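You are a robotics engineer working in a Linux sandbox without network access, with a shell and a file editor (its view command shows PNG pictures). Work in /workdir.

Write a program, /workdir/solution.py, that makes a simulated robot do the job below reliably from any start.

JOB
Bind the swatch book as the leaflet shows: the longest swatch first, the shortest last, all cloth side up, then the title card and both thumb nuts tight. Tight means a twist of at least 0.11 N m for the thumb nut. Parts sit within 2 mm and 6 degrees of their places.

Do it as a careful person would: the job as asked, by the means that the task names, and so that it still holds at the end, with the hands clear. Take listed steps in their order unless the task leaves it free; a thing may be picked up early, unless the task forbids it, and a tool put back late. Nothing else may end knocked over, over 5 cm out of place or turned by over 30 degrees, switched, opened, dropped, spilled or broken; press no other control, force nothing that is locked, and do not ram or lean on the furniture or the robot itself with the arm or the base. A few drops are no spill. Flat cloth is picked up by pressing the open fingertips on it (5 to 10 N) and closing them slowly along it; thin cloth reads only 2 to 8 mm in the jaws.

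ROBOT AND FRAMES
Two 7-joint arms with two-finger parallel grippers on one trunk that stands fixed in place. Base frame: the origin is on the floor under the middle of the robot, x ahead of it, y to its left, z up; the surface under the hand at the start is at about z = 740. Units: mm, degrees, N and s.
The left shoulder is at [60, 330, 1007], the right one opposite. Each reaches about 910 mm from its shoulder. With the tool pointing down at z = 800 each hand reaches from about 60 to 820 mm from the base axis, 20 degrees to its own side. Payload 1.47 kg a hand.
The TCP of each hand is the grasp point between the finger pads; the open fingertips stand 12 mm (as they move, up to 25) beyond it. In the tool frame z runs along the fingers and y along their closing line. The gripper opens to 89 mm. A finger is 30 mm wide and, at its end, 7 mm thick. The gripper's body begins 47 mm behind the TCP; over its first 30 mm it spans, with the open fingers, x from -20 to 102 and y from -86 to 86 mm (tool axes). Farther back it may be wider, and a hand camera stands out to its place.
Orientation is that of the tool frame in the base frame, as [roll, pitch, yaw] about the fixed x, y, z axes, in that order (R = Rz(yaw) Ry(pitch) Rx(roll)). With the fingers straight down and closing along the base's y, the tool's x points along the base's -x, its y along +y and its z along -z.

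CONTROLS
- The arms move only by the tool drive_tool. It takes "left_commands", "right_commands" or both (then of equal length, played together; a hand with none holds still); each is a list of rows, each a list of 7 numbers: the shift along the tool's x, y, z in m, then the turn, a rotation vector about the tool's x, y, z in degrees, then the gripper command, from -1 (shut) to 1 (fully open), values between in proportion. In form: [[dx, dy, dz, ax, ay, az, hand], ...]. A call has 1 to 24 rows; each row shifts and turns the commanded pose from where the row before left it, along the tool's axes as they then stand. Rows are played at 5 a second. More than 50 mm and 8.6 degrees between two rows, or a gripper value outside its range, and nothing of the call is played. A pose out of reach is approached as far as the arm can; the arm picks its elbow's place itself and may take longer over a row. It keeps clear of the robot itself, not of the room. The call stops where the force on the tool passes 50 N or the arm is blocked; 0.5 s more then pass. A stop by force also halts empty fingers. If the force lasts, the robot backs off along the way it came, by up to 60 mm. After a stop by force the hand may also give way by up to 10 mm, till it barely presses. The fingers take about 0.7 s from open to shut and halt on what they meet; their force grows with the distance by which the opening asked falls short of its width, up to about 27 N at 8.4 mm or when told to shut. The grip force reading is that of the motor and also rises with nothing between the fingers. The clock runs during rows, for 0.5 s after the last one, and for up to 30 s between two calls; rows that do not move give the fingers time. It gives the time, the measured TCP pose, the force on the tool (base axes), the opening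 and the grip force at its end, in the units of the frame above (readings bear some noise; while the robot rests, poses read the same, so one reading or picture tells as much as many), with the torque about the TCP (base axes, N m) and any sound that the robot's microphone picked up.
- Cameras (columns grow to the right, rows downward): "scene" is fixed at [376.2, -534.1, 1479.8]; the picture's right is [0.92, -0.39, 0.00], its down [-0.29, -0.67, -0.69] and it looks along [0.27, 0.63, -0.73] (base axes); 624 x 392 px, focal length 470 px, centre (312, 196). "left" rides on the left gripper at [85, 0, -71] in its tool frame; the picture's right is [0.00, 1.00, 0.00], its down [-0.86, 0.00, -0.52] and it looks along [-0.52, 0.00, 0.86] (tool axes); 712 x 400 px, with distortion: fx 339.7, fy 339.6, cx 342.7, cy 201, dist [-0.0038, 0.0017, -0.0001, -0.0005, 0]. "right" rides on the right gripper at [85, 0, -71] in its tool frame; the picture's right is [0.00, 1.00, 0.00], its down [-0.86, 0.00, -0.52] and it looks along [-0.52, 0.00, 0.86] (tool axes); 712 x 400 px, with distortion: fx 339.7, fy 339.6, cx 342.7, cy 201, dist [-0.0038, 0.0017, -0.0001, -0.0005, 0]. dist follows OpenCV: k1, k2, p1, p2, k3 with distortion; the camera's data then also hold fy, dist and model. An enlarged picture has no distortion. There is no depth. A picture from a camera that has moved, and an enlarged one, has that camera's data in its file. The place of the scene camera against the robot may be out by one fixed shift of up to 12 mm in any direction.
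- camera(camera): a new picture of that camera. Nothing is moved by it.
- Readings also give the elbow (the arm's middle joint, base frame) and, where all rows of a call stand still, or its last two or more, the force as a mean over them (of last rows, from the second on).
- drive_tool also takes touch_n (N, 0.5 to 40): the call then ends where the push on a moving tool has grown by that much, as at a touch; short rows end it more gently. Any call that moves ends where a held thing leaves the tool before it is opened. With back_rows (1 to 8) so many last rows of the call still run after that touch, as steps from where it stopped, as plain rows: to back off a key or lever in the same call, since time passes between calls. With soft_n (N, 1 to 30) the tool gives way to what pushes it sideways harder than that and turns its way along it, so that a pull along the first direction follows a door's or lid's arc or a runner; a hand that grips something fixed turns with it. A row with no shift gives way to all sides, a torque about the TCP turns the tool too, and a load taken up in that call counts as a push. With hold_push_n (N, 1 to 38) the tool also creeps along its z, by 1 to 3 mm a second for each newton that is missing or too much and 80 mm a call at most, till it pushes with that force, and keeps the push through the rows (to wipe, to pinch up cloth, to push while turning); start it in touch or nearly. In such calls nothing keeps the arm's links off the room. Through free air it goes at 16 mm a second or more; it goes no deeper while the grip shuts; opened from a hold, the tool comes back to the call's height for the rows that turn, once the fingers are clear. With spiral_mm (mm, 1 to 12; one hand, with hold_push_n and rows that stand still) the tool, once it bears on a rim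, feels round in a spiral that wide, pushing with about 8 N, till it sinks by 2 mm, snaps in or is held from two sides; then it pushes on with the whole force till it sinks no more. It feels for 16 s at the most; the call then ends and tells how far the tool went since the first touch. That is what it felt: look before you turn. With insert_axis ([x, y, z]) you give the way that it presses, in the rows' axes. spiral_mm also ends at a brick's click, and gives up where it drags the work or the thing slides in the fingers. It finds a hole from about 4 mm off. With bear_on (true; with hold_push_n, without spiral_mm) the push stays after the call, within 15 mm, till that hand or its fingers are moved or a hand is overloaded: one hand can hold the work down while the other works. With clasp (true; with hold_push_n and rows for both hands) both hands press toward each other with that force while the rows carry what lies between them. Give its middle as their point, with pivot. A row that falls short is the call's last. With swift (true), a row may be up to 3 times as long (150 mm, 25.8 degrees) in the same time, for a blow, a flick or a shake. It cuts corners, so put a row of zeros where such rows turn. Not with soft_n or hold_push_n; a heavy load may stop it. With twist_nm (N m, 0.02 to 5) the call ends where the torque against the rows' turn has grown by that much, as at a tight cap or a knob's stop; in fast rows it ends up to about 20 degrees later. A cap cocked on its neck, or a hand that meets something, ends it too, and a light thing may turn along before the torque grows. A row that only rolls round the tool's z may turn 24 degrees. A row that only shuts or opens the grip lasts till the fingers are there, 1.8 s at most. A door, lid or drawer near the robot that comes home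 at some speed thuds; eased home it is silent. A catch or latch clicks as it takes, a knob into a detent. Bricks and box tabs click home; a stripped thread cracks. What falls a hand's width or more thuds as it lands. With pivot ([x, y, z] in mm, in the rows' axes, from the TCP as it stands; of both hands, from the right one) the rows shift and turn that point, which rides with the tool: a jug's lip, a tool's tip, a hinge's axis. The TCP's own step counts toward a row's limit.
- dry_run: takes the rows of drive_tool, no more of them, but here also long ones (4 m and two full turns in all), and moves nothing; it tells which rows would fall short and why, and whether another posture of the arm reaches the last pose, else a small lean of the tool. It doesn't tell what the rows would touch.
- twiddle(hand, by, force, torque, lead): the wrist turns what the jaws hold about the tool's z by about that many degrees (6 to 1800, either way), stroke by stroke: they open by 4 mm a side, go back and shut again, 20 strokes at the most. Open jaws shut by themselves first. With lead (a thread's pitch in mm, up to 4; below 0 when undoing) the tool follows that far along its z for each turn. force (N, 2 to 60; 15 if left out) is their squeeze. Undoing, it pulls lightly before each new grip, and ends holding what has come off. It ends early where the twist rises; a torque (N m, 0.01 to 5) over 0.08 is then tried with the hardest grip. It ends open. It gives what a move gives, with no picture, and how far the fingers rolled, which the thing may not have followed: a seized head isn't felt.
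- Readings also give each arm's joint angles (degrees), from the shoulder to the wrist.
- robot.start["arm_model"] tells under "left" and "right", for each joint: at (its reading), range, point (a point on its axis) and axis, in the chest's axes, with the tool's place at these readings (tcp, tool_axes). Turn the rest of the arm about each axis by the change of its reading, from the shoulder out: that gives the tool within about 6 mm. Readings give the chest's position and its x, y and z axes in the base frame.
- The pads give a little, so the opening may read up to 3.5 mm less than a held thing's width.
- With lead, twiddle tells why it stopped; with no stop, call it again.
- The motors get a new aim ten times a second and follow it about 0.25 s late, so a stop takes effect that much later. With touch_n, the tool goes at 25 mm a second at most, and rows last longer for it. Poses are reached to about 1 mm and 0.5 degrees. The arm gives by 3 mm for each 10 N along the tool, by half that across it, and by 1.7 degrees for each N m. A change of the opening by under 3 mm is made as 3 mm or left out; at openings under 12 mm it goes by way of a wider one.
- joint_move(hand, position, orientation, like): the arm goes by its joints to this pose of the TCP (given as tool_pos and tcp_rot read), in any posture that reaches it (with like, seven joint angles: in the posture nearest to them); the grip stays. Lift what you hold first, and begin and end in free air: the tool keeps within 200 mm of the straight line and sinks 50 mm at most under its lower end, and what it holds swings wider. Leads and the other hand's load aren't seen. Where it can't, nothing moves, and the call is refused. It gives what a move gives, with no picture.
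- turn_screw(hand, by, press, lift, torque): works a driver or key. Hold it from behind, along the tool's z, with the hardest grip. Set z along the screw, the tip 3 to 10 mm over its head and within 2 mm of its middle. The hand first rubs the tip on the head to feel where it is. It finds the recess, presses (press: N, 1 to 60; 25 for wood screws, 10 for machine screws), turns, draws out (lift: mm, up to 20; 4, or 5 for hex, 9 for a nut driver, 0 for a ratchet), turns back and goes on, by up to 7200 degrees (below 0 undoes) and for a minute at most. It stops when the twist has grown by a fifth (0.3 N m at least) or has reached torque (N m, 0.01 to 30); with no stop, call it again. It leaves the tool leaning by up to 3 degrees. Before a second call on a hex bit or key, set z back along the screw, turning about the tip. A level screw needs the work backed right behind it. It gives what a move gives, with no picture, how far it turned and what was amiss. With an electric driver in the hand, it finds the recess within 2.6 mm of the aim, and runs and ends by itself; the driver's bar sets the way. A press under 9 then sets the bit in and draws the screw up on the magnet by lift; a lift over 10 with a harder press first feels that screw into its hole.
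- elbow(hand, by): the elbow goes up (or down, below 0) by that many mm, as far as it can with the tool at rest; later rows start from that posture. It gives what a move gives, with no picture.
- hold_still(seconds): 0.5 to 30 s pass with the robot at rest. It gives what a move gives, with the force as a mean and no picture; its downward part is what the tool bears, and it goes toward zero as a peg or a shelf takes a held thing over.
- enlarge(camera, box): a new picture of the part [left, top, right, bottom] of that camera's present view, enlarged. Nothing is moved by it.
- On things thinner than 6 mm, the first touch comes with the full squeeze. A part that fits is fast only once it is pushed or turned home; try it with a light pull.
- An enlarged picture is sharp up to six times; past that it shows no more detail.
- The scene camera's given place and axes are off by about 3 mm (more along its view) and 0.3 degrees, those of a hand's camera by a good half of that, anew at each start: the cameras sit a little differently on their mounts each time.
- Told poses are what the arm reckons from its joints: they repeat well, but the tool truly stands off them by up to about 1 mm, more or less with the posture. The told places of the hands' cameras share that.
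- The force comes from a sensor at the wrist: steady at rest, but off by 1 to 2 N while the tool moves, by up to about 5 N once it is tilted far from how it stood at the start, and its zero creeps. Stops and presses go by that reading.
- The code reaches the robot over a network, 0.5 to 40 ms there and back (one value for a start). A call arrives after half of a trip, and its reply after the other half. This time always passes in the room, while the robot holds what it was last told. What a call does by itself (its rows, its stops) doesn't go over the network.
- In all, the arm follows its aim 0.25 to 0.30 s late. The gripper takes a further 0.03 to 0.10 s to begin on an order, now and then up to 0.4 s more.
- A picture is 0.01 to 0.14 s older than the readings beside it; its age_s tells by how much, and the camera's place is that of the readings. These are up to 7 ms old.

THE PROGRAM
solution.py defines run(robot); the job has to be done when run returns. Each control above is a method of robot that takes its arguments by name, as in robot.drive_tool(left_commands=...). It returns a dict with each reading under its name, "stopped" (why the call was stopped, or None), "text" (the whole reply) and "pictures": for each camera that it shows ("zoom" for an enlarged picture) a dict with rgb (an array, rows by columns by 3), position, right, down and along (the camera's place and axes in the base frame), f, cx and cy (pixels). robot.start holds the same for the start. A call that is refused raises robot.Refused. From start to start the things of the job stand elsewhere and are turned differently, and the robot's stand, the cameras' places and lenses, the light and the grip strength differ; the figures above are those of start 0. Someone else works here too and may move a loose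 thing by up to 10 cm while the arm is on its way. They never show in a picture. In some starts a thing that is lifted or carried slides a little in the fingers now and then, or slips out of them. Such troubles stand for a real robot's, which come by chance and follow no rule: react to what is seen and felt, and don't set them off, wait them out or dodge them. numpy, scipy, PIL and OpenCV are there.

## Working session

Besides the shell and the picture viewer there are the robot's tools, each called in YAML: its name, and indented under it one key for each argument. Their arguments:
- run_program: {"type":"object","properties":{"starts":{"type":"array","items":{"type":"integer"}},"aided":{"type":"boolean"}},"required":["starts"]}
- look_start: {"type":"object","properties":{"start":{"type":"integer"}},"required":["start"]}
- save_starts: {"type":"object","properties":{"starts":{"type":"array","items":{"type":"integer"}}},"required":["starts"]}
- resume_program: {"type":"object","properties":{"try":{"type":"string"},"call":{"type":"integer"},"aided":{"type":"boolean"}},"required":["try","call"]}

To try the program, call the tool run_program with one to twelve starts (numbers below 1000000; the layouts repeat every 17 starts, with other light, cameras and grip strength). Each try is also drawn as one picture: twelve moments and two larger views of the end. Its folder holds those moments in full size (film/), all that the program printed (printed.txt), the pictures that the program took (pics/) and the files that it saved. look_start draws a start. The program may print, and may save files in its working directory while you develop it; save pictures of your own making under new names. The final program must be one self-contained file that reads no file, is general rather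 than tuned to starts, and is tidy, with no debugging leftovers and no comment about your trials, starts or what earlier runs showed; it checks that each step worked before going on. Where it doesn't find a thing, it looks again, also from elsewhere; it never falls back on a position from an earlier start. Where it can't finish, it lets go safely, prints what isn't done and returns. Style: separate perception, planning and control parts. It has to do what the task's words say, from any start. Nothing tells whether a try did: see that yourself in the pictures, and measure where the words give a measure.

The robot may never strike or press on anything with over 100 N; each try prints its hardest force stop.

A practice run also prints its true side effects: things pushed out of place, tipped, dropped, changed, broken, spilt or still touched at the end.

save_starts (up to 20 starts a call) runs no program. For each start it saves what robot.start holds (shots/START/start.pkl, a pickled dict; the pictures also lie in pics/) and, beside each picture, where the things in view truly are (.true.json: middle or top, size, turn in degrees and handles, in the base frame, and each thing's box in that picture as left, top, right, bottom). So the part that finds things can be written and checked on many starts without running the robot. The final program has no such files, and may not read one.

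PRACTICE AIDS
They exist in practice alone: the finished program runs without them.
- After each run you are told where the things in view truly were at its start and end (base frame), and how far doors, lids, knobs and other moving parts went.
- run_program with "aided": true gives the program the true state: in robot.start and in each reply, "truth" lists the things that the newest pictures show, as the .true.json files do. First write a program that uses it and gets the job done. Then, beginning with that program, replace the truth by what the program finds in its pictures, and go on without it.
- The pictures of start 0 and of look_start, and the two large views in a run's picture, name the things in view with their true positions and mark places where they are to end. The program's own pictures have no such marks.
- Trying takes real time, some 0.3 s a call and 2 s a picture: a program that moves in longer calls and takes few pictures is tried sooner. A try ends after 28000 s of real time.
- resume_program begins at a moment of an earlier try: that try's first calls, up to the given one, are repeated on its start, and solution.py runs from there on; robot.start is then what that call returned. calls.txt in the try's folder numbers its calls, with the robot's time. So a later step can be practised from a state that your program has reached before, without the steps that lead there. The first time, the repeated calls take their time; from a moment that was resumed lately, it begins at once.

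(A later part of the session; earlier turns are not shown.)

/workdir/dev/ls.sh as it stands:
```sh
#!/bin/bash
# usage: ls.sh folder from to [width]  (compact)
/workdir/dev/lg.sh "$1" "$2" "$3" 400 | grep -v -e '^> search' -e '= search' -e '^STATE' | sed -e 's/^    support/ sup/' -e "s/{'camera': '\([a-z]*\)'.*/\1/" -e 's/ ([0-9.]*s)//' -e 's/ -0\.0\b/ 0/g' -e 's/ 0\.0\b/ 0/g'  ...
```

```bash
cd /workdir && cat src/g_control.py; sed -n 1,250p src/h_job.py
```

```text
# ======================================================================================
# Control
# ======================================================================================

class Mishap(Exception):
    """A step didn't work; it may be tried again."""


class Arm:
    """One arm with its gripper and camera."""
    ROWS_PER_CALL, ROLL_PER_ROW, BUMP = 24, 22.0, 8.0

    def __init__(self, robot, hand):
        self.robot, self.hand = robot, hand
        self.readings = robot.start
        self.opening = OPEN            # the one last asked for
        self.camera_places = []
        picture = robot.start["pictures"][hand]
        self.camera_axes = np.array([picture["right"], picture["down"], picture["along"]]) @ self.tool[:3, :3]
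        self.lens, self.picture_size = picture, np.array(np.shape(picture["rgb"])[1::-1])

    def reading(self, name):
        return self.readings[f"{self.hand}_{name}"]

    @property
    def tool(self):
        pose = shift(*self.reading("tool_pos"))
        pose[:3, :3] = Rotation.from_euler("xyz", self.reading("tcp_rot"), degrees=True).as_matrix()
        return pose

    @property
    def width(self):
        return self.reading("width")

    def row(self, step=np.eye(4)):
        return [*map(float, step[:3, 3] / 1000), *map(float, rotation_vector(step)), 2 * self.opening / OPEN - 1]

    def play(self, rows, **options):
        """Plays the rows and tells whether they were stopped."""
        for first in range(0, len(rows), self.ROWS_PER_CALL):
            commands = {f"{self.hand}_commands": rows[first:first + self.ROWS_PER_CALL]}
            self.readings = self.robot.drive_tool(**commands, **options)
            if self.readings["stopped"]:
                return True
        return False

    def rows_through(self, waypoints, stride):
        poses = [self.tool]
        for end in waypoints:
            poses += steps(poses[-1], end, stride)
        return [self.row(inverse(a) @ b) for a, b in pairwise(poses)]

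    def move(self, *waypoints, stride=45.0):
        """Through free air. A long way may end a little off, which a second move makes good."""
        for way in (waypoints, waypoints[-1:]):
            if self.play(self.rows_through(way, stride) + [self.row()]):
                lost = "left the tool" in self.readings["stopped"]
                raise Mishap(f"the {self.hand} hand " + ("lost its load" if lost else "was stopped on its way"))
            if np.linalg.norm(self.reading("force")) > self.BUMP:
                self.play(self.rows_through([raised(self.tool, 25)], 12))
                raise Mishap(f"the {self.hand} hand met something on its way")
            if distance(self.tool, waypoints[-1]) < 4:
                return
        raise Mishap(f"the {self.hand} hand fell short of its aim")

    def feel(self, end, force, stride=2.5):
        """Slowly toward end; tells whether it was stopped on the way."""
        return self.play(self.rows_through([end], stride) + [self.row()], touch_n=force)

    def slide(self, way, push):
        """Sideways while the tool keeps pushing."""
        self.play([self.row()] * 2 + self.rows_through([shift(*way) @ self.tool], 4.0), hold_push_n=push)

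    def settle(self, end, point, tolerance):
        """Moves to end until a point that rides with the tool stands within tolerance of its place there."""
        for _ in range(5):
            miss = carry(self.tool, point) - carry(end, point)
            if np.linalg.norm(miss * (1, 1, 0.4)) < tolerance and abs(rotation_vector(self.tool @ inverse(end))[2]) < 0.4:
                break
            self.move(end, stride=20)

    def set_jaws(self, opening):
        self.opening = opening
        self.play([self.row()] * 2)

    def run_down(self, pitch, torque):
        """Turns what stands between the jaws down its thread; tells whether it came to bear that torque."""
        for _ in range(5):
            self.readings = self.robot.twiddle(hand=self.hand, by=1800, lead=pitch, torque=torque)
            self.opening = self.width
            if self.readings["stopped"]:
                return "torque asked" in self.readings["stopped"]
        return False

    def unwind(self):
        """Rolls the wrist to the middle of its range, which brings the camera to the far side."""
        model = self.robot.start["arm_model"][self.hand]
        angle = -self.reading("joint angles")[6] * np.sign(np.dot(model["axis"][6], model["tool_axes"][2]))
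        count = int(abs(angle) / self.ROLL_PER_ROW) + 1
        self.play([self.row(turn(z=angle / count))] * count)

    @property
    def camera_place(self):
        return np.median(self.camera_places, axis=0) if self.camera_places else CAMERA_PLACE

    def look(self):
        """A whole picture. The first ones also show, by the fingers, where the camera sits."""
        picture = self.robot.camera(camera=self.hand)["pictures"][self.hand]
        if len(self.camera_places) < 5 and self.width > OPEN - 1:
            place = locate_camera(picture, self.tool, self.width)
            self.camera_places += [] if place is None else [place]
        return View(picture, self.tool, self.camera_place, self.width)

    def look_closely(self, points):
        """An enlarged picture that holds the points."""
        local = (carry(inverse(self.tool), points) - self.camera_place) @ self.camera_axes.T
        pixels = local[:, :2] / local[:, 2:] * self.lens["f"] + (self.lens["cx"], self.lens["cy"])
        size = self.picture_size * np.clip((np.ptp(pixels, axis=0) / self.picture_size).max(), 1 / 6, 1)
        low = np.clip((pixels.min(0) + pixels.max(0) - size) / 2, 0, self.picture_size - size)
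        reply = self.robot.enlarge(camera=self.hand, box=[int(edge) for edge in (*low, *(low + size))])
        return View(reply["pictures"]["zoom"], self.tool, self.camera_place, self.width)
# ======================================================================================
# The job
# ======================================================================================

PARKING = {"left": (330, 500, 1000), "right": (330, -500, 1000)}
TABLE_SPOTS = ((620, 190), (620, -50), (620, 430), (470, 190), (470, -200))     # in the base frame
BOOK_SPOTS = ((-70, 0), (-70, 100), (-70, -100), (-170, 0), (30, 0))            # in the book's frame
BOARD_SPOTS = ((-50, 0), (-50, 290), (80, 120), (80, -220), (-50, -290))
FURTHER_SPOTS = ((-130, -190), (-50, -520), (-250, -450), (-250, -150), (-250, 150), (-130, 190), (-50, 520),
                 (-250, 450), (80, 400), (80, -450))
TAIL_SPOTS = ((-60, 0, 0), (-30, 70, 0), (-90, -70, 0))                         # in a card's frame
SURVEY_HEIGHT, TRAVEL_HEIGHT = 310.0, 75.0     # of the camera and of the empty hand over the table
IN_JAWS, ON_STACK = (3, 0.3, 5, 2, 5, 1), (1, 1, 4, 1.5, 2, 2)                  # how loosely a card's pose is known
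CLEARANCE = 14.0
TOUCH = 6.0
TIGHT = 0.15
TRIES = 8


class Unfinished(Exception):
    """The job can't be brought to its end."""


class Workplace:
    """Both arms and what they have seen. One arm works at a time; the other waits aside."""

    def __init__(self, robot):
        self.scene = Scene()
        self.arms = {hand: Arm(robot, hand) for hand in HANDS}
        self.arm = None
        self.held = self.grip = self.last_nut_spot = None
        self.height_error = 0.0                # by which the fingers find things higher than the camera

    # ---- getting about

    def prepare(self):
        for self.arm in reversed(self.arms.values()):
            self.arm.unwind()
            self.park()

    def park(self):
        self.travel(self.arm.hand, shift(*PARKING[self.arm.hand]) @ leaning(0))

    def relief(self, *without):
        return Relief(self.scene, (self.held, *without)) if self.scene.leaflet is not None else None

    def travel(self, hand, tool):
        """An empty hand opens wide and travels high; a loaded one stays low, so that a fall is short."""
        if hand != self.arm.hand:
            self.park()
            self.arm = self.arms[hand]
        if self.held:
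            load = np.vstack([gripper_points(round(self.grip.width)),
                              carry(inverse(self.grip.hold), box_points(self.held.box))])
            lowest = -np.inf
        else:
            self.arm.opening, load, lowest = OPEN, gripper_points(round(OPEN)), self.scene.table + TRAVEL_HEIGHT
        self.arm.move(*route(hand, self.arm.tool, tool, self.relief(), load, CLEARANCE, lowest))

    # ---- looking

    def views(self, spots, height=SURVEY_HEIGHT, hands=HANDS):
        """Pictures from over those of the spots that a hand can look at."""
        for spot in spots:
            place = viewpoint(np.array([*spot[:2], self.scene.table]), height, self.arm.hand, self.relief(), hands)
            if place:
                self.travel(*place)
                yield self.arm.look()

    def around_book(self, spots):
        return [carry(self.scene.book, (*spot, 0)) for spot in spots]

    def sight_posts(self, view, search, places=HOLE_PLACES, height_known=True):
        """Takes the book's pose anew from its posts; tells whether they showed."""
        loose = (3, 3, 0.01 if height_known else 3, 0.01, 0.01, 2 if len(places) > 1 else 0.01)
        pose = locate(view, lambda *at: post_edges(*at, places), self.scene.book, search, loose, 0.5)
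        if pose is not None:
            self.scene.set_book(pose)
        return pose is not None

    def find_the_book(self, spots):
        """Finds the book by its rails and then, from close by, by its posts; tells whether it did."""
        scene = self.scene
        known = scene.book is not None
        for view in self.views(spots):
            pose = find_book(view, scene.table)
            if pose is None and known:
                pose = locate(view, rail_edges, scene.book, 2, (1, 1, 0.2, 0.1, 0.1, 0.5), 0.55)
            if pose is None:
                continue
            if known and scene.on_posts(pose, 4):
                return True
            scene.set_book(pose)
            tool = scene.book @ shift(-30, 0, 50) @ leaning(10)
            self.travel(min(HANDS, key=lambda hand: strain(hand, tool) + (hand != self.arm.hand)), tool)
            view = self.arm.look_closely(carry(scene.book, box_of((-20, -38, 20, 38), -10, 0)))
            if self.sight_posts(view, 9, height_known=known) or known:
                return True
        return False

    def feel_rails(self):
        """The fingertips touch both rails, which tells their height better than a picture."""
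        arm, opening = self.arm, 2 * RAILS[0][1] + 1
        tool = self.scene.book @ shift(-60, 0, RAIL_TOP) @ on_corner(10, opening)
        arm.opening = opening
        arm.move(raised(tool, 45), raised(tool, 7))
        if arm.feel(raised(tool, -5), TOUCH / 2, 1.0):
            self.height_error = np.clip(arm.tool[2, 3] - tool[2, 3], -2.5, 2.5)
        arm.move(raised(tool, 60))

    def survey(self):
        scene = self.scene
        if not self.find_the_book(TABLE_SPOTS):
            raise Unfinished("the book's back and its posts were not found")
        scene.table = scene.book[2, 3] - POST_HEIGHT - BACK_THICKNESS - BOARD_THICKNESS
        self.feel_rails()
        views = list(self.views(self.around_book(BOARD_SPOTS)))
        scene.leaflet = find_leaflet(views, scene.book, scene.table)
        for view in views:
            scene.take_in_cards(view)
        for view in views:
            scene.take_in_nuts(view)
        if not self.search(lambda: all(card.sharpness for card in scene.cards), self.around_book(FURTHER_SPOTS)):
            raise Unfinished(f"{next(card for card in scene.cards if not card.sharpness).name} was not found")
        scene.note_blocks()

    def take_in(self, view):
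        self.scene.take_in_cards(view)
        self.scene.take_in_nuts(view)

    def search(self, found, spots):
        """Looks at one spot after another until found() holds, and at each unmeasured swatch from above."""
        scene, views = self.scene, self.views(spots)
        while not found():
            if scene.strangers and not all(card.sharpness for card in scene.cards):
                stranger = scene.strangers[0]
                for view in self.views(carry(stranger.pose, TAIL_SPOTS), 0.85 * SURVEY_HEIGHT):
                    self.take_in(view)
                    if stranger not in scene.strangers:
                        break
                else:
                    scene.strangers.remove(stranger)
                    scene.unmeasured.append(stranger)
                continue
            view = next(views, None)
            if view is None:
                return False
            self.take_in(view)
        return True

    def spots_from(self, point):
        """Where to seek a thing that was last at a point: there, around it, then everywhere."""
        everywhere = self.around_book(BOARD_SPOTS + FURTHER_SPOTS)
        return [point, *(point + ring(110, count=4)), *sorted(everywhere, key=lambda p: np.linalg.norm(p - point))]

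    def confirm(self, thing, view):
        """Takes the pose of a thing anew from close by, and notes what lies around it."""
        if isinstance(thing, Card):
            pose = locate(view, thing.edges, thing.pose, 9, (4, 4, 5, 6, 6, 4), 0.65)
        else:
            pose = locate_nut(view, thing.pose[:3, 3], 9)
        if pose is None:
            self.scene.lose(thing)
            self.take_in(view)
            raise Mishap(f"{thing.name} is no longer where it was")
        thing.pose, thing.sharpness = untilted(pose, UP, 1.5), np.inf
        self.take_in(view)
        if isinstance(thing, Card):
            thing.pose = self.relief(thing).settled(view, thing.pose, thing.box)

    # ---- taking and putting down

    def approach(self, thing, plan):
        """Brings a hand over a thing. plan() gives a grip or None; it is asked again after each look."""
        grip = plan()
        for _ in range(3):
            if grip and in_sight(raised(grip.tool, LOOK_HEIGHT), thing.pose[:3, 3]):
                self.travel(grip.hand, raised(grip.tool, LOOK_HEIGHT))
                view = self.arm.look()
            else:
                view = next(self.views([thing.pose[:3, 3]], 0.55 * SURVEY_HEIGHT, [grip.hand] if grip else HANDS), None)
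            if view:
                self.confirm(thing, view)
            looked_for, grip = grip, plan()
            if not grip or (looked_for and grip.hand == looked_for.hand):
                break
        return grip

    def drag(self, thing, hand, tool, way):
        """Slides a thing along under the shut fingertips."""
        self.travel(hand, raised(tool, 45))
        self.arm.set_jaws(0)
        self.arm.move(raised(tool, 6))
        self.arm.feel(raised(tool, -8), TOUCH / 2)
        self.arm.slide(way, TOUCH)
        self.arm.move(raised(self.arm.tool, 40))
        thing.pose, thing.sharpness = shift(*way) @ thing.pose, FAINT

    def pick_up(self, thing, grip):
        """Feels down beside the thing, to firm ground if the grip reaches that far, and shuts the jaws."""
        if grip.hand != self.arm.hand or not close_to(self.arm.tool, raised(grip.tool, LOOK_HEIGHT)):
            self.travel(grip.hand, raised(grip.tool, LOOK_HEIGHT))
        arm, tool = self.arm, raised(grip.tool, self.height_error)
        fingers = carry(grip.tool, gripper_points(round(grip.opening)))
        room, ground = (self.relief(*without).room(fingers, 0) for without in ([thing], self.scene.loose))
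        stretch = tip_reach(grip.width) - tip_reach(grip.opening)
        above = withdrawn(tool, grip.depth + 3)
        arm.opening = grip.opening
        arm.move(raised(above, max(arm.tool[2, 3] - above[2, 3] - 10, 0)), above)
        arm.settle(above, np.zeros(3), 1.2)
        touched = arm.feel(withdrawn(tool, -ground - 1) if ground < stretch + 0.7 and ground <= room else tool, TOUCH)
        if touched and arm.tool[2, 3] - tool[2, 3] + stretch > grip.depth - grip.least_depth + 1.5:
            self.scene.lose(thing)
            raise Mishap(f"the fingers met something beside {thing.name}")
        arm.set_jaws(0)
        hold = inverse(grip.pose) @ raised(grip.tool, arm.tool[2, 3] - tool[2, 3])
        self.held, self.grip = thing, replace(grip, hold=hold)
        if not self.still_held():
            raise Mishap(f"the jaws missed {thing.name}")

    def still_held(self):
        return abs(self.arm.width - self.grip.width) < 4

    def held_pose(self):
        return self.arm.tool @ inverse(self.grip.hold)

    def let_go(self):
        """Opens the jaws a little and draws the hand straight up."""
        self.held.pose, self.held = self.held_pose(), None
        self.arm.set_jaws(self.grip.opening)
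        self.arm.move(raised(self.arm.tool, 40))

    def lowest_tool(self, pose):
        """The tool's pose that brings the held thing to a pose, or as near over it as the fingers fit."""
        tool = pose @ self.grip.hold
        room = room_for_jaws(self.relief(), tool, self.grip.width, self.grip.opening, 2)
        return raised(tool, max(FINGER_GAP - room, 0))

    def put_down(self, pose):
        thing, tool = self.held, self.lowest_tool(pose)
        self.travel(self.arm.hand, raised(tool, CLEARANCE))
        self.arm.feel(raised(tool, self.height_error - 1), TOUCH / 2)
        self.let_go()
        thing.pose, thing.sharpness = pose if isinstance(thing, Card) else level_pose(pose[:3, 3]), FAINT

    def free_hand(self):
        """What the hand still holds goes to a free place, or else back to where it was taken."""
        if self.held and self.still_held():
            places = free_places(self.scene, self.relief(), self.held) + [(99, self.grip.pose)]
            with suppress(Mishap):
```

```bash
cd /workdir && sed -n 250,500p src/h_job.py; cat dev/build.py dev/footer.py dev/x_drop.py
```

```text
            with suppress(Mishap):
                self.put_down(min(places, key=lambda at: at[0] + strain(self.arm.hand, at[1] @ self.grip.hold))[1])
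        if self.held:
            self.scene.lose(self.held)
            self.let_go()

    def recover(self):
        """After a mishap the hand is freed, and the book is checked for having shifted."""
        self.free_hand()
        self.find_the_book(self.around_book(BOOK_SPOTS))


class Binder(Workplace):
    """The steps of the job."""

    def persist(self, step, *arguments):
        for attempt in range(TRIES):
            try:
                if attempt:
                    self.recover()
                return step(*arguments)
            except Mishap as mishap:
                print(f"Trying again: {mishap}.")
                last = mishap
        raise Unfinished(str(last))

    def take_or_shift(self, thing, goal=None):
        """Takes a thing with a grip that reaches the goal, and tells so. Where there is none, it sets the thing
        down at a free place or slides it to where the jaws find room."""
        def grips(thing, final):
            if isinstance(thing, Card):
                return card_grips(thing, min(9.0, -self.scene.stack_top - 4), final)
            return nut_grips(thing, final)

        def plan():
            relief, hand = self.relief(thing), self.arm.hand
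            direct = goal is not None and choose_grip(grips(thing, True), [(0, goal)], relief, hand)
            return direct or choose_grip(grips(thing, False), free_places(self.scene, relief, thing), relief, hand)

        grip = self.approach(thing, plan)
        if not grip:
            slide = choose_drag(thing, lambda moved: grips(moved, False), self.relief(thing), self.arm.hand)
            if not slide:
                raise Mishap(f"there is no room to take {thing.name}")
            self.drag(thing, *slide)
            return False
        self.pick_up(thing, grip)
        if grip.goal is not goal:
            self.put_down(grip.goal)
        return grip.goal is goal

    def fetch(self, thing, goal):
        """Gets a thing into a hand that reaches the goal, after clearing away what would be in its way."""
        for _ in range(6):
            obstacle = self.scene.obstacle_to(thing)
            if obstacle:
                self.take_or_shift(obstacle)
            elif self.take_or_shift(thing, goal):
                return
        raise Mishap(f"no hand brings {thing.name} to the posts")

    # ---- cards

    def bind(self, card):
        scene = self.scene
        if not self.search(lambda: card.sharpness, self.spots_from(carry(card.pose, (-40, 0, 0)))):
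            if len(scene.unmeasured) != 1 or card.is_title:
                raise Unfinished(f"{card.name} was not found")
            card.pose, card.sharpness = scene.unmeasured.pop().pose, FAINT
        if scene.on_posts(card.pose, 5):
            self.travel(*viewpoint(scene.book[:3, 3], 120, self.arm.hand, self.relief()))
        else:
            self.fetch(card, scene.book @ shift(-15))
            if not any(self.thread(card) for _ in range(3)):
                raise Mishap(f"{card.name} would not go onto the posts")
            self.let_go()
        seat = scene.book @ shift(z=scene.stack_top + CARD_THICKNESS)
        pose = self.sight_card(card.stacked_edges, seat, ON_STACK)
        if pose is not None and scene.on_posts(pose, 4) and 1.5 < pose[2, 3] - seat[2, 3] < 1 - scene.stack_top:
            self.press_home(seat)
            pose = self.sight_card(card.stacked_edges, seat, ON_STACK)
        if pose is not None and 1.2 < abs(carry(inverse(seat) @ pose, card.box.mean(0))[1]) < 8:
            self.square(card, seat)
            pose = self.sight_card(card.stacked_edges, seat, ON_STACK)
        if pose is None or not scene.on_posts(pose, 4) or abs(pose[2, 3] - seat[2, 3]) > 2:
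            scene.lose(card)
            raise Mishap(f"{card.name} doesn't lie on the stack")
        card.pose = level_pose(seat[:3, 3], heading_of(pose[:3, 0]))
        scene.cards.remove(card)
        scene.bound.append(card)

    def sight_card(self, model, guess, loose):
        view = self.arm.look_closely(carry(guess, box_of((-42, -38, 20, 38), 0, 0)))
        return locate(view, model, guess, 3, loose, 0.45)

    def press_home(self, seat):
        """Presses a card that hangs on the posts down, with the shut fingertips between them."""
        arm, lookout = self.arm, self.arm.tool
        tools = [seat @ shift(-2) @ on_corner(lean, 0) for lean in (10, 20, 30, 40)]
        tool = min(tools, key=lambda tool: strain(arm.hand, tool))
        over_tips = raised(tool, self.scene.book[2, 3] - seat[2, 3] + 8)
        arm.set_jaws(0)
        arm.move(raised(over_tips, 10), over_tips)
        arm.feel(raised(tool, -5), 2 * TOUCH)
        arm.move(over_tips, lookout)

    def square(self, card, seat):
        """Shuts the jaws once on the sides of a card that lies askew on the posts."""
        arm, lookout, relief = self.arm, self.arm.tool, self.relief(card)
        grips = card_grips(replace(card, pose=seat), CARD_THICKNESS + 1, True)
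        grip = choose_grip(grips, None, relief, arm.hand, [arm.hand])
        if grip:
            arm.opening = grip.opening
            arm.move(raised(grip.tool, 30))
            arm.settle(raised(grip.tool, 8), np.zeros(3), 0.5)
            arm.feel(grip.tool, TOUCH)
            arm.set_jaws(0)
            arm.set_jaws(grip.opening)
            arm.move(raised(grip.tool, 30), lookout)

    def thread(self, card):
        """Lowers the held card over both posts; tells whether they came through its holes."""
        scene, arm, grip = self.scene, self.arm, self.grip
        self.travel(arm.hand, scene.book @ shift(-28, 0, 12) @ grip.hold)
        view = arm.look_closely(carry(scene.book, box_of((-70, -36, 10, 36), -6, 12)))
        pose = locate(view, card.edges, self.held_pose(), 8, IN_JAWS, 0.5)
        if pose is None or not self.still_held():
            raise Mishap(f"{card.name} doesn't show in the jaws")
        if not self.sight_posts(view, 5):
            raise Mishap("the posts don't show")
        grip.hold = inverse(untilted(pose, self.held_pose()[:3, 2], 1.5)) @ arm.tool
        over_tips = scene.book @ shift(z=CARD_THICKNESS + 4) @ grip.hold
        arm.move(raised(over_tips, 5))
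        arm.settle(over_tips, inverse(grip.hold)[:3, 3], 0.6)
        arm.feel(self.lowest_tool(scene.book @ shift(z=scene.stack_top + CARD_THICKNESS)), 2 * TOUCH)
        if not self.still_held():
            raise Mishap(f"{card.name} slipped out of the jaws")
        pose = self.sight_card(card.edges, self.held_pose(), IN_JAWS)
        return pose is not None and scene.on_posts(pose, 4) and pose[2, 3] < scene.book[2, 3] - 0.5

    # ---- nuts

    def close(self, y):
        """Puts a nut on the post at y, unless it has one, and turns it tight."""
        scene = self.scene
        scene.tight_posts.discard(y)
        if y in scene.closed_posts:
            self.reach_for_nut(y)
        else:
            post = carry(scene.book, (0, y, 0))
            self.search(lambda: len(scene.nuts + scene.closed_posts) > 1, self.spots_from(self.last_nut_spot))
            if not scene.nuts:
                raise Unfinished(f"{Nut.name} was not found")
            nut = min(scene.nuts, key=lambda nut: np.linalg.norm(nut.pose[:3, 3] - post))
            try:
                self.fetch(nut, scene.book @ shift(0, y, NUT_HEIGHT / 2))
                self.set_on_post(nut, y)
            finally:
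                self.last_nut_spot = (self.held_pose() if self.held else nut.pose)[:3, 3]
        bears = self.arm.run_down(THREAD_PITCH, TIGHT)
        self.arm.move(raised(self.arm.tool, 30))
        self.arm.unwind()
        pose = self.sight_nut(y)
        if not bears or carry(inverse(scene.book), pose[:3, 3])[2] > scene.stack_top + NUT_HEIGHT / 2 + 3:
            raise Mishap(f"{Nut.name} isn't tight yet")
        scene.tight_posts.add(y)

    def set_on_post(self, nut, y):
        """Lowers the held nut until it bears on the post's tip."""
        scene, arm, grip = self.scene, self.arm, self.grip
        self.travel(arm.hand, scene.book @ shift(-24, y, NUT_HEIGHT / 2 + 9) @ grip.hold)
        view = arm.look_closely(carry(scene.book, box_of((-36, y - 14, 6, y + 14), -6, 23)))
        pose = locate(view, Nut.edges, self.held_pose(), 5, (2, 0.3, 2, 0.5, 6, 0.1), 0.4)
        if pose is None or not self.still_held():
            raise Mishap(f"{nut.name} doesn't show in the jaws")
        in_tool = inverse(arm.tool) @ pose
        grip.hold = inverse(untilted(pose, UP, 3)) @ arm.tool
        if abs(in_tool[0, 3]) > 1.6 or angle_between(in_tool[:3, 2], -UP) > 6:
            raise Mishap(f"{nut.name} sits askew in the jaws")
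        if not self.sight_posts(view, 4, (y,)):
            raise Mishap("the post doesn't show")
        on_tip = scene.book @ shift(0, y, NUT_HEIGHT / 2) @ turn(x=180) @ shift(*-in_tool[:3, 3])
        arm.settle(raised(on_tip, 3), in_tool[:3, 3], 0.5)
        if not arm.feel(raised(on_tip, -7), TOUCH / 2, 1.0) or not self.still_held():
            raise Mishap(f"{nut.name} doesn't bear on the post")
        scene.nuts.remove(nut)
        scene.closed_posts.append(y)
        self.held = None

    def sight_nut(self, y):
        """The pose of the nut on the post at y: it lies where the line of sight passes the post."""
        scene = self.scene
        seat = scene.book @ shift(0, y, scene.stack_top + NUT_HEIGHT / 2)
        tool = raised(seat, 55) @ leaning(0)
        self.travel(min(HANDS, key=lambda hand: strain(hand, tool) + (hand != self.arm.hand)), tool)
        view = self.arm.look_closely(carry(seat, Nut.box * 1.6))
        pose = locate(view, Nut.edges, raised(seat, 2), 4, (0.05, 0.7, 4, 2, 2, 0.1), 0.5)
        if pose is None:
            scene.closed_posts.remove(y)
            self.last_nut_spot = seat[:3, 3]
            raise Mishap(f"{Nut.name} doesn't sit on its post")
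        return pose

    def reach_for_nut(self, y):
        """Brings the open jaws around a nut that is on its post."""
        middle = self.sight_nut(y)[:3, 3]
        tool = level_pose(middle, heading_of(self.scene.book[:3, 0])) @ turning_hold()
        self.arm.opening = 2 * NUT_RADIUS + 9
        self.arm.move(raised(tool, 14))
        self.arm.settle(raised(tool, 14), np.zeros(3), 0.5)
        if self.arm.feel(tool, TOUCH):
            raise Mishap(f"the fingers met something beside {Nut.name}")

    # ---- the whole

    def work(self):
        self.prepare()
        self.survey()
        for card in list(self.scene.cards):
            self.persist(self.bind, card)
        self.last_nut_spot = self.scene.book[:3, 3]
        for y in (*HOLE_PLACES, HOLE_PLACES[0]):       # the second nut may take load off the first
            self.persist(self.close, y)
        self.park()

    def give_up(self):
        """Puts down what is held and draws the hand back."""
        for step in (self.free_hand, self.park):
            with suppress(Mishap, self.arm.robot.Refused):
                step()

    def left_to_do(self):
        loose = [side for side, y in zip(("right", "left"), HOLE_PLACES) if y not in self.scene.tight_posts]
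        return [f"bind {card.name}" for card in self.scene.cards] + [f"make the {side} nut tight" for side in loose]


def run(robot):
    binder = Binder(robot)
    try:
        binder.work()
        print("The book is bound and both nuts are tight.")
    except (Unfinished, Mishap, robot.Refused) as trouble:
        binder.give_up()
        print(f"Not done, because {trouble}. Left to do: {', '.join(binder.left_to_do())}.")
import sys,pickle,base64,zlib; sys.path.insert(0,'/workdir/dev')
from lib import source
src=source()
if 'final' not in sys.argv: src+=open('/workdir/dev/footer.py').read()
if 'resume' in sys.argv:
    i=sys.argv.index('resume'); f,n=sys.argv[i+1],int(sys.argv[i+2]); S=pickle.load(open(f'/workdir/runs/{f}/states.pkl','rb'))
    n=max(k for k in S if k<=n); print('resume from call',n,'of',sorted(S))
    src+='\nimport base64,zlib\n_ST=_pk.loads(zlib.decompress(base64.b64decode(%r)))\n'%base64.b64encode(zlib.compress(pickle.dumps(S[n])))
    src+='Workplace.__init__=lambda s,robot:_restore(s,robot,_ST,%d)\nWorkplace.prepare=Workplace.survey=lambda s:None\n'%n
for a in sys.argv[1:]:
    if a.endswith('.py'): src+='\n'+open(a).read()
compile(src,'solution.py','exec')
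open('/workdir/solution.py','w').write(src); print(len(src.split('\n')),'lines')


# ---------------- development logging ----------------
import pickle as _pk, time as _tm, traceback as _tb, functools as _ft
np.set_printoptions(precision=2, suppress=True, linewidth=250)
import builtins as _bi
_TXT = []; _TR = []
def print(*a):
    line = ' '.join(map(str, a)); _TXT.append(line)
    if line.startswith('Trying'): _TR.append('#%d %s' % (_S['n'], line[14:-1].replace('the ', '').replace(' swatch', '')))
    if line.startswith(('CRASH', 'END', 'Not done', '!')): _bi.print(line[:1500] + (' | ' + '; '.join(_TR) if line.startswith('END') else ''))
_LOG = []; _S = {'n': 0, 'truth': {}, 'b': None}
def _fmt(v):
    if isinstance(v, np.ndarray) and v.shape == (4, 4):
        return '<%s|%s>' % (' '.join('%.2f' % a for a in v[:3, 3]), ' '.join('%.1f' % a for a in Rotation.from_matrix(v[:3, :3]).as_euler('xyz', degrees=True)))
    if isinstance(v, Card): return 'Card(%s %s)' % (None if v.length is None else round(float(v.length)), _fmt(v.pose) if v.pose is not None else None)
    if isinstance(v, Nut): return 'Nut(%s)' % _fmt(v.pose)
    if isinstance(v, Grip): return 'Grip(%s tool%s d%.1f o%.0f c%.1f goal%s)' % (v.hand, _fmt(v.tool), v.depth, v.opening, v.cost, _fmt(v.goal))
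    if isinstance(v, Fit): return 'Fit(%s %.2f)' % (_fmt(v.pose), v.support)
    if isinstance(v, (float, np.floating)): return '%.2f' % v
    if isinstance(v, (bool, np.bool_, int, str, type(None))): return str(v)
    if isinstance(v, (list, tuple)) and len(v) < 13: return '[' + ', '.join(_fmt(a) for a in v) + ']'
    return '.'
class _Robot:
    def __init__(s, r): s._r = r; s.start = r.start; s.Refused = r.Refused
    def __getattr__(s, name):
        f = getattr(s._r, name)
        def call(**kw):
            r = f(**kw); _S['n'] += 1
            h = kw.get('hand') or kw.get('camera') or ('left' if 'left_commands' in kw else 'right')
            for t in r.get('truth') or []: _S['truth'][t['name']] = t
            opts = {k: v for k, v in kw.items() if not k.endswith('commands')}
            extra = [l for l in r['text'].split('\n') if l.strip() and not l.startswith(('left_', 'right_', 'chest', 'time_s', 'left joints', 'right joints', 'truth', 'stopped', 'picture'))] if name not in ('camera', 'enlarge') else ''
            if name in ('camera', 'enlarge'): print('   #%d' % _S['n'], name, kw)
            else: print('   #%d %s %s %s t%s' % (_S['n'], name, h, opts or len(kw.get(h + '_commands', [])), r.get('time_s')), r.get(h + '_tool_pos'), r.get(h + '_tcp_rot'), 'F', r.get(h + '_force'), 'w', r.get(h + '_width'), 'q6', (r.get(h + '_joint angles') or [0] * 7)[5:], (r.get('stopped') or ''), extra or '')
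            if name in ('camera', 'enlarge'):
                p = dict(list(r['pictures'].values())[0]); p['jpg'] = cv2.imencode('.png', np.asarray(p.pop('rgb')))[1]
                b = _S['b']
                _LOG.append((_S['n'], h, p, {k: v for k, v in b.arms[h].readings.items() if k not in ('pictures', 'text', 'arm_model')}, b.arms[h].camera_place, r.get('truth')))
            return r
        return call
def _trace(owner, name, show_args=True):
    f = owner[name] if isinstance(owner, dict) else getattr(owner, name)
    @_ft.wraps(f)
    def g(*a, **k):
        t = _tm.process_time()
        if not isinstance(owner, dict): print('>', name, ' '.join(_fmt(x) for x in a[1:]))
        r = f(*a, **k)
        if r is not None or isinstance(owner, dict): print('  =', name, ' '.join(x for x in map(_fmt, a) if x != '.') if isinstance(owner, dict) and show_args else '', '->', _fmt(r), '(%.1fs)' % (_tm.process_time() - t))
        return r
    if isinstance(owner, dict): owner[name] = g
    else: setattr(owner, name, g)
for _n in ('locate', 'locate_nut', 'choose_drag', 'find_book', 'find_leaflet', 'find_swatches', 'find_title', 'find_nuts'): _trace(globals(), _n)
for _c in (Workplace, Binder):
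    for _n in ('survey', 'confirm', 'pick_up', 'let_go', 'put_down', 'recover', 'bind', 'thread', 'close', 'set_on_post', 'search', 'drag', 'square', 'press_home', 'sight_nut', 'reach_for_nut', 'take_or_shift'):
        if _n in vars(_c): _trace(_c, _n)
_fit = fit_edges
def fit_edges(*a, **k):
    r = _fit(*a, **k); _S.setdefault('fits', []).append(r); return r
_locate = locate
def locate(*a, **k):
    _S['fits'] = []; r = _locate(*a, **k); print('    support %.2f' % max([f.support for f in _S['fits'] if r is None or f.pose is r])); return r
_init = Workplace.__init__
def _i(s, *a): _init(s, *a); _S['b'] = s
Workplace.__init__ = _i
_survey = Workplace.survey
def _sv(s):
    _survey(s)
    print('SCENE table %.2f err %.2f' % (s.scene.table, s.height_error), _fmt(s.scene.book), _fmt(s.scene.leaflet))
    for t in s.scene.cards + s.scene.nuts: print('SCENE', _fmt(t))
Workplace.survey = _sv
_run = run
def run(robot):
    try: _run(_Robot(robot))
    except Exception: print('CRASH', _tb.format_exc())
    _pk.dump(_LOG, open('log.pkl', 'wb'))
    open('log.txt', 'w').write('\n'.join(_TXT) + '\n')
    print('END', _S['n'], 'calls')
import copy as _cp
_STATES = {}
def _plain(o):
    if isinstance(o, (Card, Nut)): return (type(o).__name__, _cp.deepcopy(vars(o)))
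    return [_plain(a) for a in o] if isinstance(o, list) else _cp.deepcopy(o)
def _rich(o):
    if isinstance(o, tuple) and len(o) == 2 and o[0] in ('Card', 'Nut'): return globals()[o[0]](**o[1])
    return [_rich(a) for a in o] if isinstance(o, list) else o
def _light(r): return {k: v for k, v in r.items() if k not in ('pictures', 'text', 'truth')}
def _snapshot(b):
    _STATES[_S['n']] = dict(scene={k: _plain(v) for k, v in vars(b.scene).items()}, hand=b.arm.hand, err=b.height_error,
        arms={h: {k: (_light(v) if k == 'readings' else {a: c for a, c in v.items() if a != 'rgb'} if k == 'lens' else _cp.deepcopy(v)) for k, v in vars(a).items() if k != 'robot'} for h, a in b.arms.items()})
    print('STATE', _S['n'])
def _restore(b, robot, st, n):
    b.scene = Scene(); vars(b.scene).update({k: _rich(v) for k, v in st['scene'].items()})
    b.arms = {h: Arm.__new__(Arm) for h in HANDS}
    for h, a in b.arms.items(): vars(a).update(st['arms'][h]); a.robot = robot
    b.arm = b.arms[st['hand']]; b.held = b.grip = None; b.height_error = st.get('err', 0); _S['b'] = b; _S['n'] = n
_persist = Binder.persist
def _ps(s, *a): _snapshot(s); return _persist(s, *a)
Binder.persist = _ps
_run2 = run
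def run(robot):
    _run2(robot); _pk.dump(_STATES, open('states.pkl', 'wb'))
# practice harness: lets go of the load at a random point of some carries
_P_CARD, _P_NUT, _NUTS = 0.55, 0.0, False
_travel = Workplace.travel
def _tr(s, hand, tool):
    rng = _S.setdefault('rng', np.random.default_rng(int(abs(s.arm.robot.start['left_tool_pos'][0] * 1000 + s.arm.robot.start['right_tool_pos'][1] * 10))))
    count = _S.setdefault('drops', {})
    key = s.held.name if isinstance(s.held, Card) else 'nut%d' % len(s.scene.closed_posts)
    if s.held and distance(s.arm.tool, tool) > 60 and count.get(key, 0) < 2 and rng.random() < (_P_CARD if isinstance(s.held, Card) else _P_NUT):
        count[key] = count.get(key, 0) + 1
        arm = s.arm
        def move(*waypoints, stride=45.0):
            del arm.move
            rows = arm.rows_through(waypoints, stride)[:23]
            k = int(rng.integers(max(1, len(rows) - 7), len(rows) + 1))
            rows = (rows + [arm.row()])[:k + 1]
            for r in rows[-2:]: r[6] = 2 * (s.grip.width + 12) / OPEN - 1
            arm.play(rows); arm.set_jaws(0)
            print('FORCED', key, 'row', k)
            raise Mishap('DROP ' + key[4:7])
        arm.move = move
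    return _travel(s, hand, tool)
Workplace.travel = _tr
if not _NUTS: Binder.close = lambda s, y: None
```

```bash
cd /workdir && python dev/build.py && ls runs | tail -12; cat dev/lq.sh; cat dev/pics.py; cat dev/lib.py; grep -n "Trying\|FORCED\|Not done\|STATE" runs/021_start5/log.txt | head -60
```

```text
1867 lines
017_start4
018_start4
019_start0
019_start7
020_start1
020_start10
020_start13
020_start3
021_start13
021_start2
021_start5
021_start6
#!/bin/bash
# very compact log: folder from to
/workdir/dev/ls.sh "$1" "$2" "$3" 400 | grep -v -e '^> recover' -e '^> let_go' -e 'find_book' -e '^   #[0-9]* [a-z]* [0-9]* t.*w 88' -e '^> confirm' -e '= take_or_shift' -e '^> thread' -e '^FORCED' -e '^ *$' | sed -e 's/^> take_or_shift \([A-Za-z]*([0-9]*\).*/> take \1/' -e 's/^> pick_up [A-Za-z]*([0-9]* *<[^>]*>)/> pick/' -e 's/ t[0-9]*\.[0-9] / /' -e 's/^   #/#/' -e 's/(left hand): the force.*//' -e 's/(right hand): the force.*//' -e "s/{'touch_n': \([0-9]*\).0}/feel\1/" -e 's/ left / L /' -e 's/ right / R /' -e 's/= locate <[^>]*>/= loc/' -e 's/\.\([0-9]\)[0-9]\([ |]\)/.\1\2/g' -e 's/, / /g' | awk '/^#[0-9]+ (camera|enlarge)/{printf "%s pic ",$1; next}{print}' | cut -c1-${4:-150}
import sys; sys.path.insert(0,'/workdir/dev')
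from lib import *
L=runlog(sys.argv[1]); ims=[]
for n in [min(L,key=lambda k:abs(k-int(a))) for a in sys.argv[2:]]:
    im=np.ascontiguousarray(np.clip(L[n]['picture']['rgb']*1.25,0,255).astype(np.uint8)); cv2.putText(im,str(n),(5,22),0,0.8,(255,0,0),2); ims.append(im)
sheet(ims,cols=3 if len(ims)>4 else 2,size=(534,300) if len(ims)>4 else (712,400))
import glob, pickle, sys, json
import numpy as np, cv2
def source(parts=None):
    return ''.join(open(f).read().rstrip('\n')+'\n\n\n' for f in sorted(glob.glob('/workdir/src/*.py')) if parts is None or f.split('/')[-1][0] in parts).rstrip('\n')+'\n'
def load(ns,parts=None):
    src=source(parts); open('/tmp/sol.py','w').write(src)
    exec(compile(src,'/tmp/sol.py','exec'),ns)
def toolpose(r,h):
    from scipy.spatial.transform import Rotation as R
    T=np.eye(4); T[:3,:3]=R.from_euler('xyz',r[h+'_tcp_rot'],degrees=True).as_matrix(); T[:3,3]=r[h+'_tool_pos']; return T
def sheet(ims,out='/workdir/pics/m.png',cols=2,size=(712,400)):
    ims=[cv2.resize(np.ascontiguousarray(np.clip(i,0,255).astype(np.uint8)),size,interpolation=cv2.INTER_AREA) for i in ims]
    while len(ims)%cols: ims.append(ims[0]*0)
    cv2.imwrite(out,np.vstack([np.hstack(ims[i:i+cols]) for i in range(0,len(ims),cols)])[:,:,::-1])
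def dots(im,px,col=(255,0,0),r=1):
    for p in np.reshape(px,(-1,2)):
        if np.all(np.abs(p)<5000): cv2.circle(im,(int(p[0]*8),int(p[1]*8)),int(r*8),col,-1,cv2.LINE_AA,3)
np.set_printoptions(precision=2,suppress=True,linewidth=200)
def runlog(folder):
    out={}
    for e in pickle.load(open(f'/workdir/runs/{folder}/log.pkl','rb')):
        n,h,p,r,place=e[:5]; p=dict(p); p['rgb']=cv2.imdecode(p.pop('jpg'),1)
        out[n]=dict(hand=h,picture=p,readings=r,place=place,truth=e[5] if len(e)>5 else None,tool=e[6] if len(e)>6 else toolpose(r,h),width=r[h+'_width'])
    return out
def overlay(view,edges_poses,k=1,crop=None):
    im=np.ascontiguousarray(np.clip(view.image[...,:3]*1.3,0,255).astype(np.uint8))
    im=cv2.resize(im,None,fx=k,fy=k,interpolation=cv2.INTER_CUBIC)
    cols=[(255,0,0),(0,255,0),(0,255,255),(255,0,255)]
    for i,(edges,pose) in enumerate(edges_poses):
        for e in edges: dots(im,(view.project(e.points@pose[:3,:3].T+pose[:3,3])+0.5)*k-0.5,cols[i%4],1)
    return im
69:STATE 25
108:STATE 40
129:FORCED the 182 mm swatch row 6
130:Trying again: DROP 182.
165:FORCED the 182 mm swatch row 3
166:Trying again: DROP 182.
270:STATE 108
291:FORCED the 166 mm swatch row 5
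292:Trying again: DROP 166.
325:Trying again: the jaws missed the 166 mm swatch.
401:STATE 157
408:Trying again: the left hand fell short of its aim.
435:FORCED the 150 mm swatch row 8
436:Trying again: DROP 150.
502:Trying again: there is no room to take the 150 mm swatch.
522:Trying again: there is no room to take the 150 mm swatch.
542:Trying again: there is no room to take the 150 mm swatch.
562:Trying again: there is no room to take the 150 mm swatch.
582:Trying again: there is no room to take the 150 mm swatch.
602:Trying again: there is no room to take the 150 mm swatch.
604:Not done, because there is no room to take the 150 mm swatch. Left to do: bind the 150 mm swatch, bind the 134 mm swatch, bind the 118 mm swatch, bind the 102 mm swatch, bind the 86 mm swatch, bind the 70 mm swatch, bind the title card, make the right nut tight, make the left nut tight.
```

```bash
cd /workdir && grep -n "Trying\|FORCED\|Not done\|STATE" runs/021_start6/log.txt | head -60; ls runs/021_start6 runs/021_start6/film
```

```text
79:STATE 29
100:FORCED the 198 mm swatch row 8
101:Trying again: DROP 198.
159:STATE 58
180:FORCED the 182 mm swatch row 9
181:Trying again: DROP 182.
286:Trying again: the jaws missed the 182 mm swatch.
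427:Trying again: the 182 mm swatch is no longer where it was.
476:Trying again: the 182 mm swatch doesn't lie on the stack.
521:Trying again: the 182 mm swatch is no longer where it was.
575:Trying again: the 182 mm swatch doesn't lie on the stack.
659:Trying again: the 182 mm swatch doesn't lie on the stack.
745:Trying again: the left hand fell short of its aim.
747:Not done, because the left hand fell short of its aim. Left to do: bind the 182 mm swatch, bind the 166 mm swatch, bind the 150 mm swatch, bind the 134 mm swatch, bind the 118 mm swatch, bind the 102 mm swatch, bind the 86 mm swatch, bind the 70 mm swatch, bind the title card, make the right nut tight, make the left nut tight.
runs/021_start6:
calls.txt
film
film.png
log.pkl
log.txt
pics
printed.txt
solution.py
states.pkl

runs/021_start6/film:
00_0s.png
01_26s.png
02_45s.png
03_71s.png
04_94s.png
05_126s.png
06_148s.png
07_187s.png
08_236s.png
09_298s.png
10_349s.png
11_419s.png
```

```bash
cd /workdir && dev/lq.sh 021_start5 108 185 170 | head -120
```

```text
#108 pic   = loc 3 -> <664.4 282.8 758.9|0.2 -0.2 0.6> sup 1.00
> bind Card(166 <659.4 393.8 760.2|0.0 0 0.5>)
> take Card(166
#110 pic   = loc 9 -> <659.6 395.1 759.7|0.2 0.2 1.0> sup 1.00
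> pick Grip(left tool<626.4 394.5 774.1|180.0 -6.0 1.0> d9.0 o72 c0.4 goal<648.7 283.1 790.7|0.0 0 -0.1>)
#111 L 3 [626.2 393.5 784.8] [-179.8 -6.3 1.2] F [0.2 0.3 -0.2] w 72.0  
#112 L feel6 [626.7 395.1 774.0] [-180.0 -6.0 1.2] F [0.3 0.2 -0.4] w 72.0  
#113 L 2 [626.8 395.3 774.1] [-180.0 -6.0 1.2] F [0.2 0.2 -0.1] w 58.0  
#114 L 6 [596.6 283.4 794.9] [180.0 -6.0 0] F [0.4 0.3 -0.4] w 69.6  
#115 L 2 [596.7 282.9 795.4] [179.9 -6.0 -0.1] F [0.0 0.4 -0.3] w 0  
Trying again: DROP 166.
#116 L 2 [596.7 282.9 795.4] [179.9 -6.0 -0.1] F [0.0 0.3 -0.3] w 72.0  
#117 L 2 [596.6 282.9 835.6] [179.9 -6.1 -0.1] F [0.4 0.4 -0.3] w 72.0  
#119 pic   = loc 5 -> None sup 0.69
  = loc 2 -> <665.1 283.1 790.6|0.0 -0.1 0.1> sup 0.69
> bind Card(166 <630.0 282.8 780.5|-0.1 0 -0.1>)
#121 pic > take Card(166
#123 pic   = loc 9 -> <629.7 333.7 757.6|-12.0 0.2 0.4> sup 1.00
> pick Grip(left tool<580.5 338.1 780.0|167.9 -5.6 1.6> d0.8 o68 c10.2 goal<659.6 393.7 760.2|0.0 0 0.6>)
#124 L 3 [580.1 338.5 782.3] [168.1 -5.8 1.5] F [0.4 0.6 0.4] w 68.0  
#125 L feel6 [580.6 338.0 777.3] [168.0 -5.4 1.6] F [0.2 0.5 1.9] w 68.0  
#126 L 2 [582.4 338.2 781.0] [167.6 -5.6 1.6] F [-0.5 1.0 9.6] w 0  
Trying again: the jaws missed the 166 mm swatch.
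#127 L 2 [582.2 338.5 781.1] [167.7 -5.5 1.6] F [0.4 0.8 0.3] w 67.6  
#128 L 2 [580.8 338.5 816.7] [167.7 -5.5 1.6] F [0.6 0.5 0.4] w 67.6  
#129 L 2 [582.6 338.1 820.9] [167.7 -5.5 1.6] F [0.6 0.2 0.2] w 67.6  
#131 pic   = loc 5 -> None sup 0.62
  = loc 2 -> <665.3 282.3 790.3|0.0 0 -0.1> sup 0.62
> bind Card(166 <631.6 333.7 757.2|-12.3 0.3 0.3>)
#133 pic > take Card(166
#135 pic   = loc 9 -> <630.1 327.3 758.9|-12.2 0 3.0> sup 1.00
> pick Grip(left tool<580.7 329.4 780.6|167.7 -5.9 4.3> d0.9 o72 c9.3 goal<659.6 393.7 760.2|0.0 0 0.6>)
#136 L 4 [580.9 330.0 783.6] [167.7 -5.9 4.4] F [0.6 0.7 0.2] w 71.5  
#137 L feel6 [581.0 328.8 776.7] [167.9 -5.9 4.5] F [-0.2 1.0 3.6] w 72.0  
#138 L 2 [580.8 331.8 778.7] [168.2 -6.0 4.6] F [-1.7 4.6 7.7] w 58.0  
> put_down <659.6 393.7 760.2|0.0 0 0.6>
#139 L 5 [610.0 390.2 791.7] [179.3 -6.3 0.3] F [0.2 0.3 -0.4] w 58.0  
#140 L 2 [611.0 393.5 795.0] [-179.9 -5.8 0.8] F [0.1 0.1 -0.2] w 58.0  
#141 L feel3 [610.6 393.3 781.2] [-179.8 -5.8 0.6] F [0.4 0.6 0.2] w 58.0 STOP row 8 
#142 L 2 [610.6 393.3 781.2] [-179.8 -5.8 0.6] F [0.2 0.3 -0.1] w 71.5  
#143 L 2 [610.5 393.6 821.4] [-179.8 -5.8 0.6] F [0.4 0.5 -0.2] w 71.5  
> take Card(166
#145 pic   = loc 9 -> <659.6 393.1 760.0|0.1 0.1 -0.2> sup 1.00
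> pick Grip(left tool<626.3 393.2 774.1|180.0 -6.0 -0.2> d9.0 o72 c0.4 goal<648.7 283.1 790.7|0.0 0 -0.1>)
#146 L 3 [626.7 393.4 784.6] [179.7 -6.1 0] F [0.4 0.3 0] w 71.5  
#147 L feel6 [626.7 393.2 773.5] [-179.9 -5.8 -0.1] F [0.4 0.5 -0.1] w 71.5  
#148 L 2 [626.8 393.1 773.9] [-179.8 -5.9 -0.6] F [0.3 0.3 0.2] w 58.0  
#149 L 9 [602.1 283.3 817.3] [179.9 -6.2 0] F [0.1 0.3 -0.5] w 58.0  
#150 pic   = loc 8 -> <634.8 283.4 803.6|-0.8 -0.5 0.3> sup 0.86
  = loc 5 -> <664.2 283.0 790.7|-0.0 0 0> sup 0.99
#151 L 2 [631.6 282.9 816.0] [179.9 -6.2 -0.1] F [0.1 0.5 -0.2] w 58.0  
#152 L 2 [632.0 283.1 812.3] [-180.0 -5.5 -0.6] F [0.1 0.4 -0.4] w 58.0  
#153 L feel12 [631.1 283.0 783.1] [179.9 -6.1 -0.1] F [0.4 0.1 0] w 58.0  
#154 pic   = loc 3 -> <664.1 283.0 769.4|-0.8 0.8 0.2> sup 0.82
  = thread  -> True
#155 L 2 [631.2 283.0 783.2] [179.9 -6.1 -0.1] F [0.3 0.1 0.1] w 72.0  
#156 L 2 [631.0 282.7 823.1] [179.9 -6.2 -0.1] F [0.1 0.2 0] w 72.0  
#157 pic   = loc 3 -> <664.3 282.8 762.3|-0.1 0.2 0.3> sup 0.96
> bind Card(150 <638.4 -97.8 760.2|0.0 0 1.5>)
> take Card(150
Trying again: the L hand fell short of its aim.
#161 pic   = loc 5 -> <665.0 282.3 790.5|-0.0 -0.1 0.2> sup 0.97
> bind Card(150 <638.4 -97.8 760.2|0.0 0 1.5>)
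> take Card(150
#163 pic   = loc 9 -> <639.2 -96.7 759.9|-0.5 0.3 1.6> sup 1.00
> pick Grip(left tool<606.0 -97.6 774.1|-180.0 -6.0 1.6> d9.0 o72 c0.4 goal<649.2 283.0 790.7|0.0 0 0>)
#164 L 3 [605.5 -97.6 784.2] [-180.0 -6.0 1.3] F [0.2 0.3 0.1] w 72.0  
#165 L feel6 [606.6 -96.8 774.1] [179.9 -6.0 1.8] F [0.0 0.3 -0.1] w 72.0  
#166 L 2 [606.7 -96.8 774.4] [179.9 -6.0 1.8] F [0.1 0.3 0] w 58.0  
#167 L 9 [603.5 177.9 799.8] [-179.9 -6.0 0.7] F [0.1 0.1 -0.2] w 70.0  
#168 L 2 [603.6 178.4 799.1] [-179.9 -6.0 0.7] F [0.3 0.3 0.1] w 0  
Trying again: DROP 150.
#169 L 2 [603.7 178.4 799.2] [-179.9 -6.0 0.7] F [0.2 0.3 0.1] w 72.0  
#170 L 2 [603.9 178.3 839.3] [-179.9 -6.0 0.7] F [0.2 0.3 -0.1] w 72.0  
#172 pic   = loc 5 -> <665.8 281.8 790.6|-0.0 -0.1 0.1> sup 0.96
> bind Card(150 <636.9 178.8 783.9|0.1 0 0.7>)
#174 pic > take Card(150
#176 pic   = loc 9 -> <637.6 115.3 752.0|1.1 -3.1 0.1> sup 0.92
  = choose_drag Card(150 <637.6 115.3 752.0|1.1 -3.1 0.1>) L -> [left <576.8 115.1 773.1|180.0 0 0> .]
> drag Card(150 <637.6 115.3 752.0|1.1 -3.1 0.1>) L <576.8 115.1 773.1|180.0 0 0> .
#178 L 2 [577.1 115.5 818.8] [-180.0 0.1 0.1] F [-0.1 0.3 0] w 0  
#179 L 2 [576.7 115.4 778.5] [-180.0 0.1 0.1] F [0.2 0.5 0] w 0  
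#180 L feel3 [576.7 114.9 776.5] [-180.0 0.1 0.1] F [0.2 0.3 0.4] w 0 STOP row 3 
#181 L {'hold_push_n': 6.0} [571.4 103.2 776.4] [-179.9 -0.2 -0.1] F [2.1 3.7 6.7] w 0  
#182 L 2 [568.4 101.3 813.1] [180.0 -0.1 -0.3] F [0.1 0.4 0] w 0  
#183 L 2 [571.6 103.5 816.6] [180.0 0 0.2] F [0.1 0.1 0.1] w 0  
> take Card(150
#185 pic   = loc 9 -> <634.4 107.1 751.4|1.3 -3.2 -0.3> sup 0.93
  = choose_drag Card(150 <634.4 107.1 751.4|1.3 -3.2 -0.3>) L -> [left <573.5 107.5 772.4|180.0 0 0> .]
> drag Card(150 <634.4 107.1 751.4|1.3 -3.2 -0.3>) L <573.5 107.5 772.4|180.0 0 0> .
```

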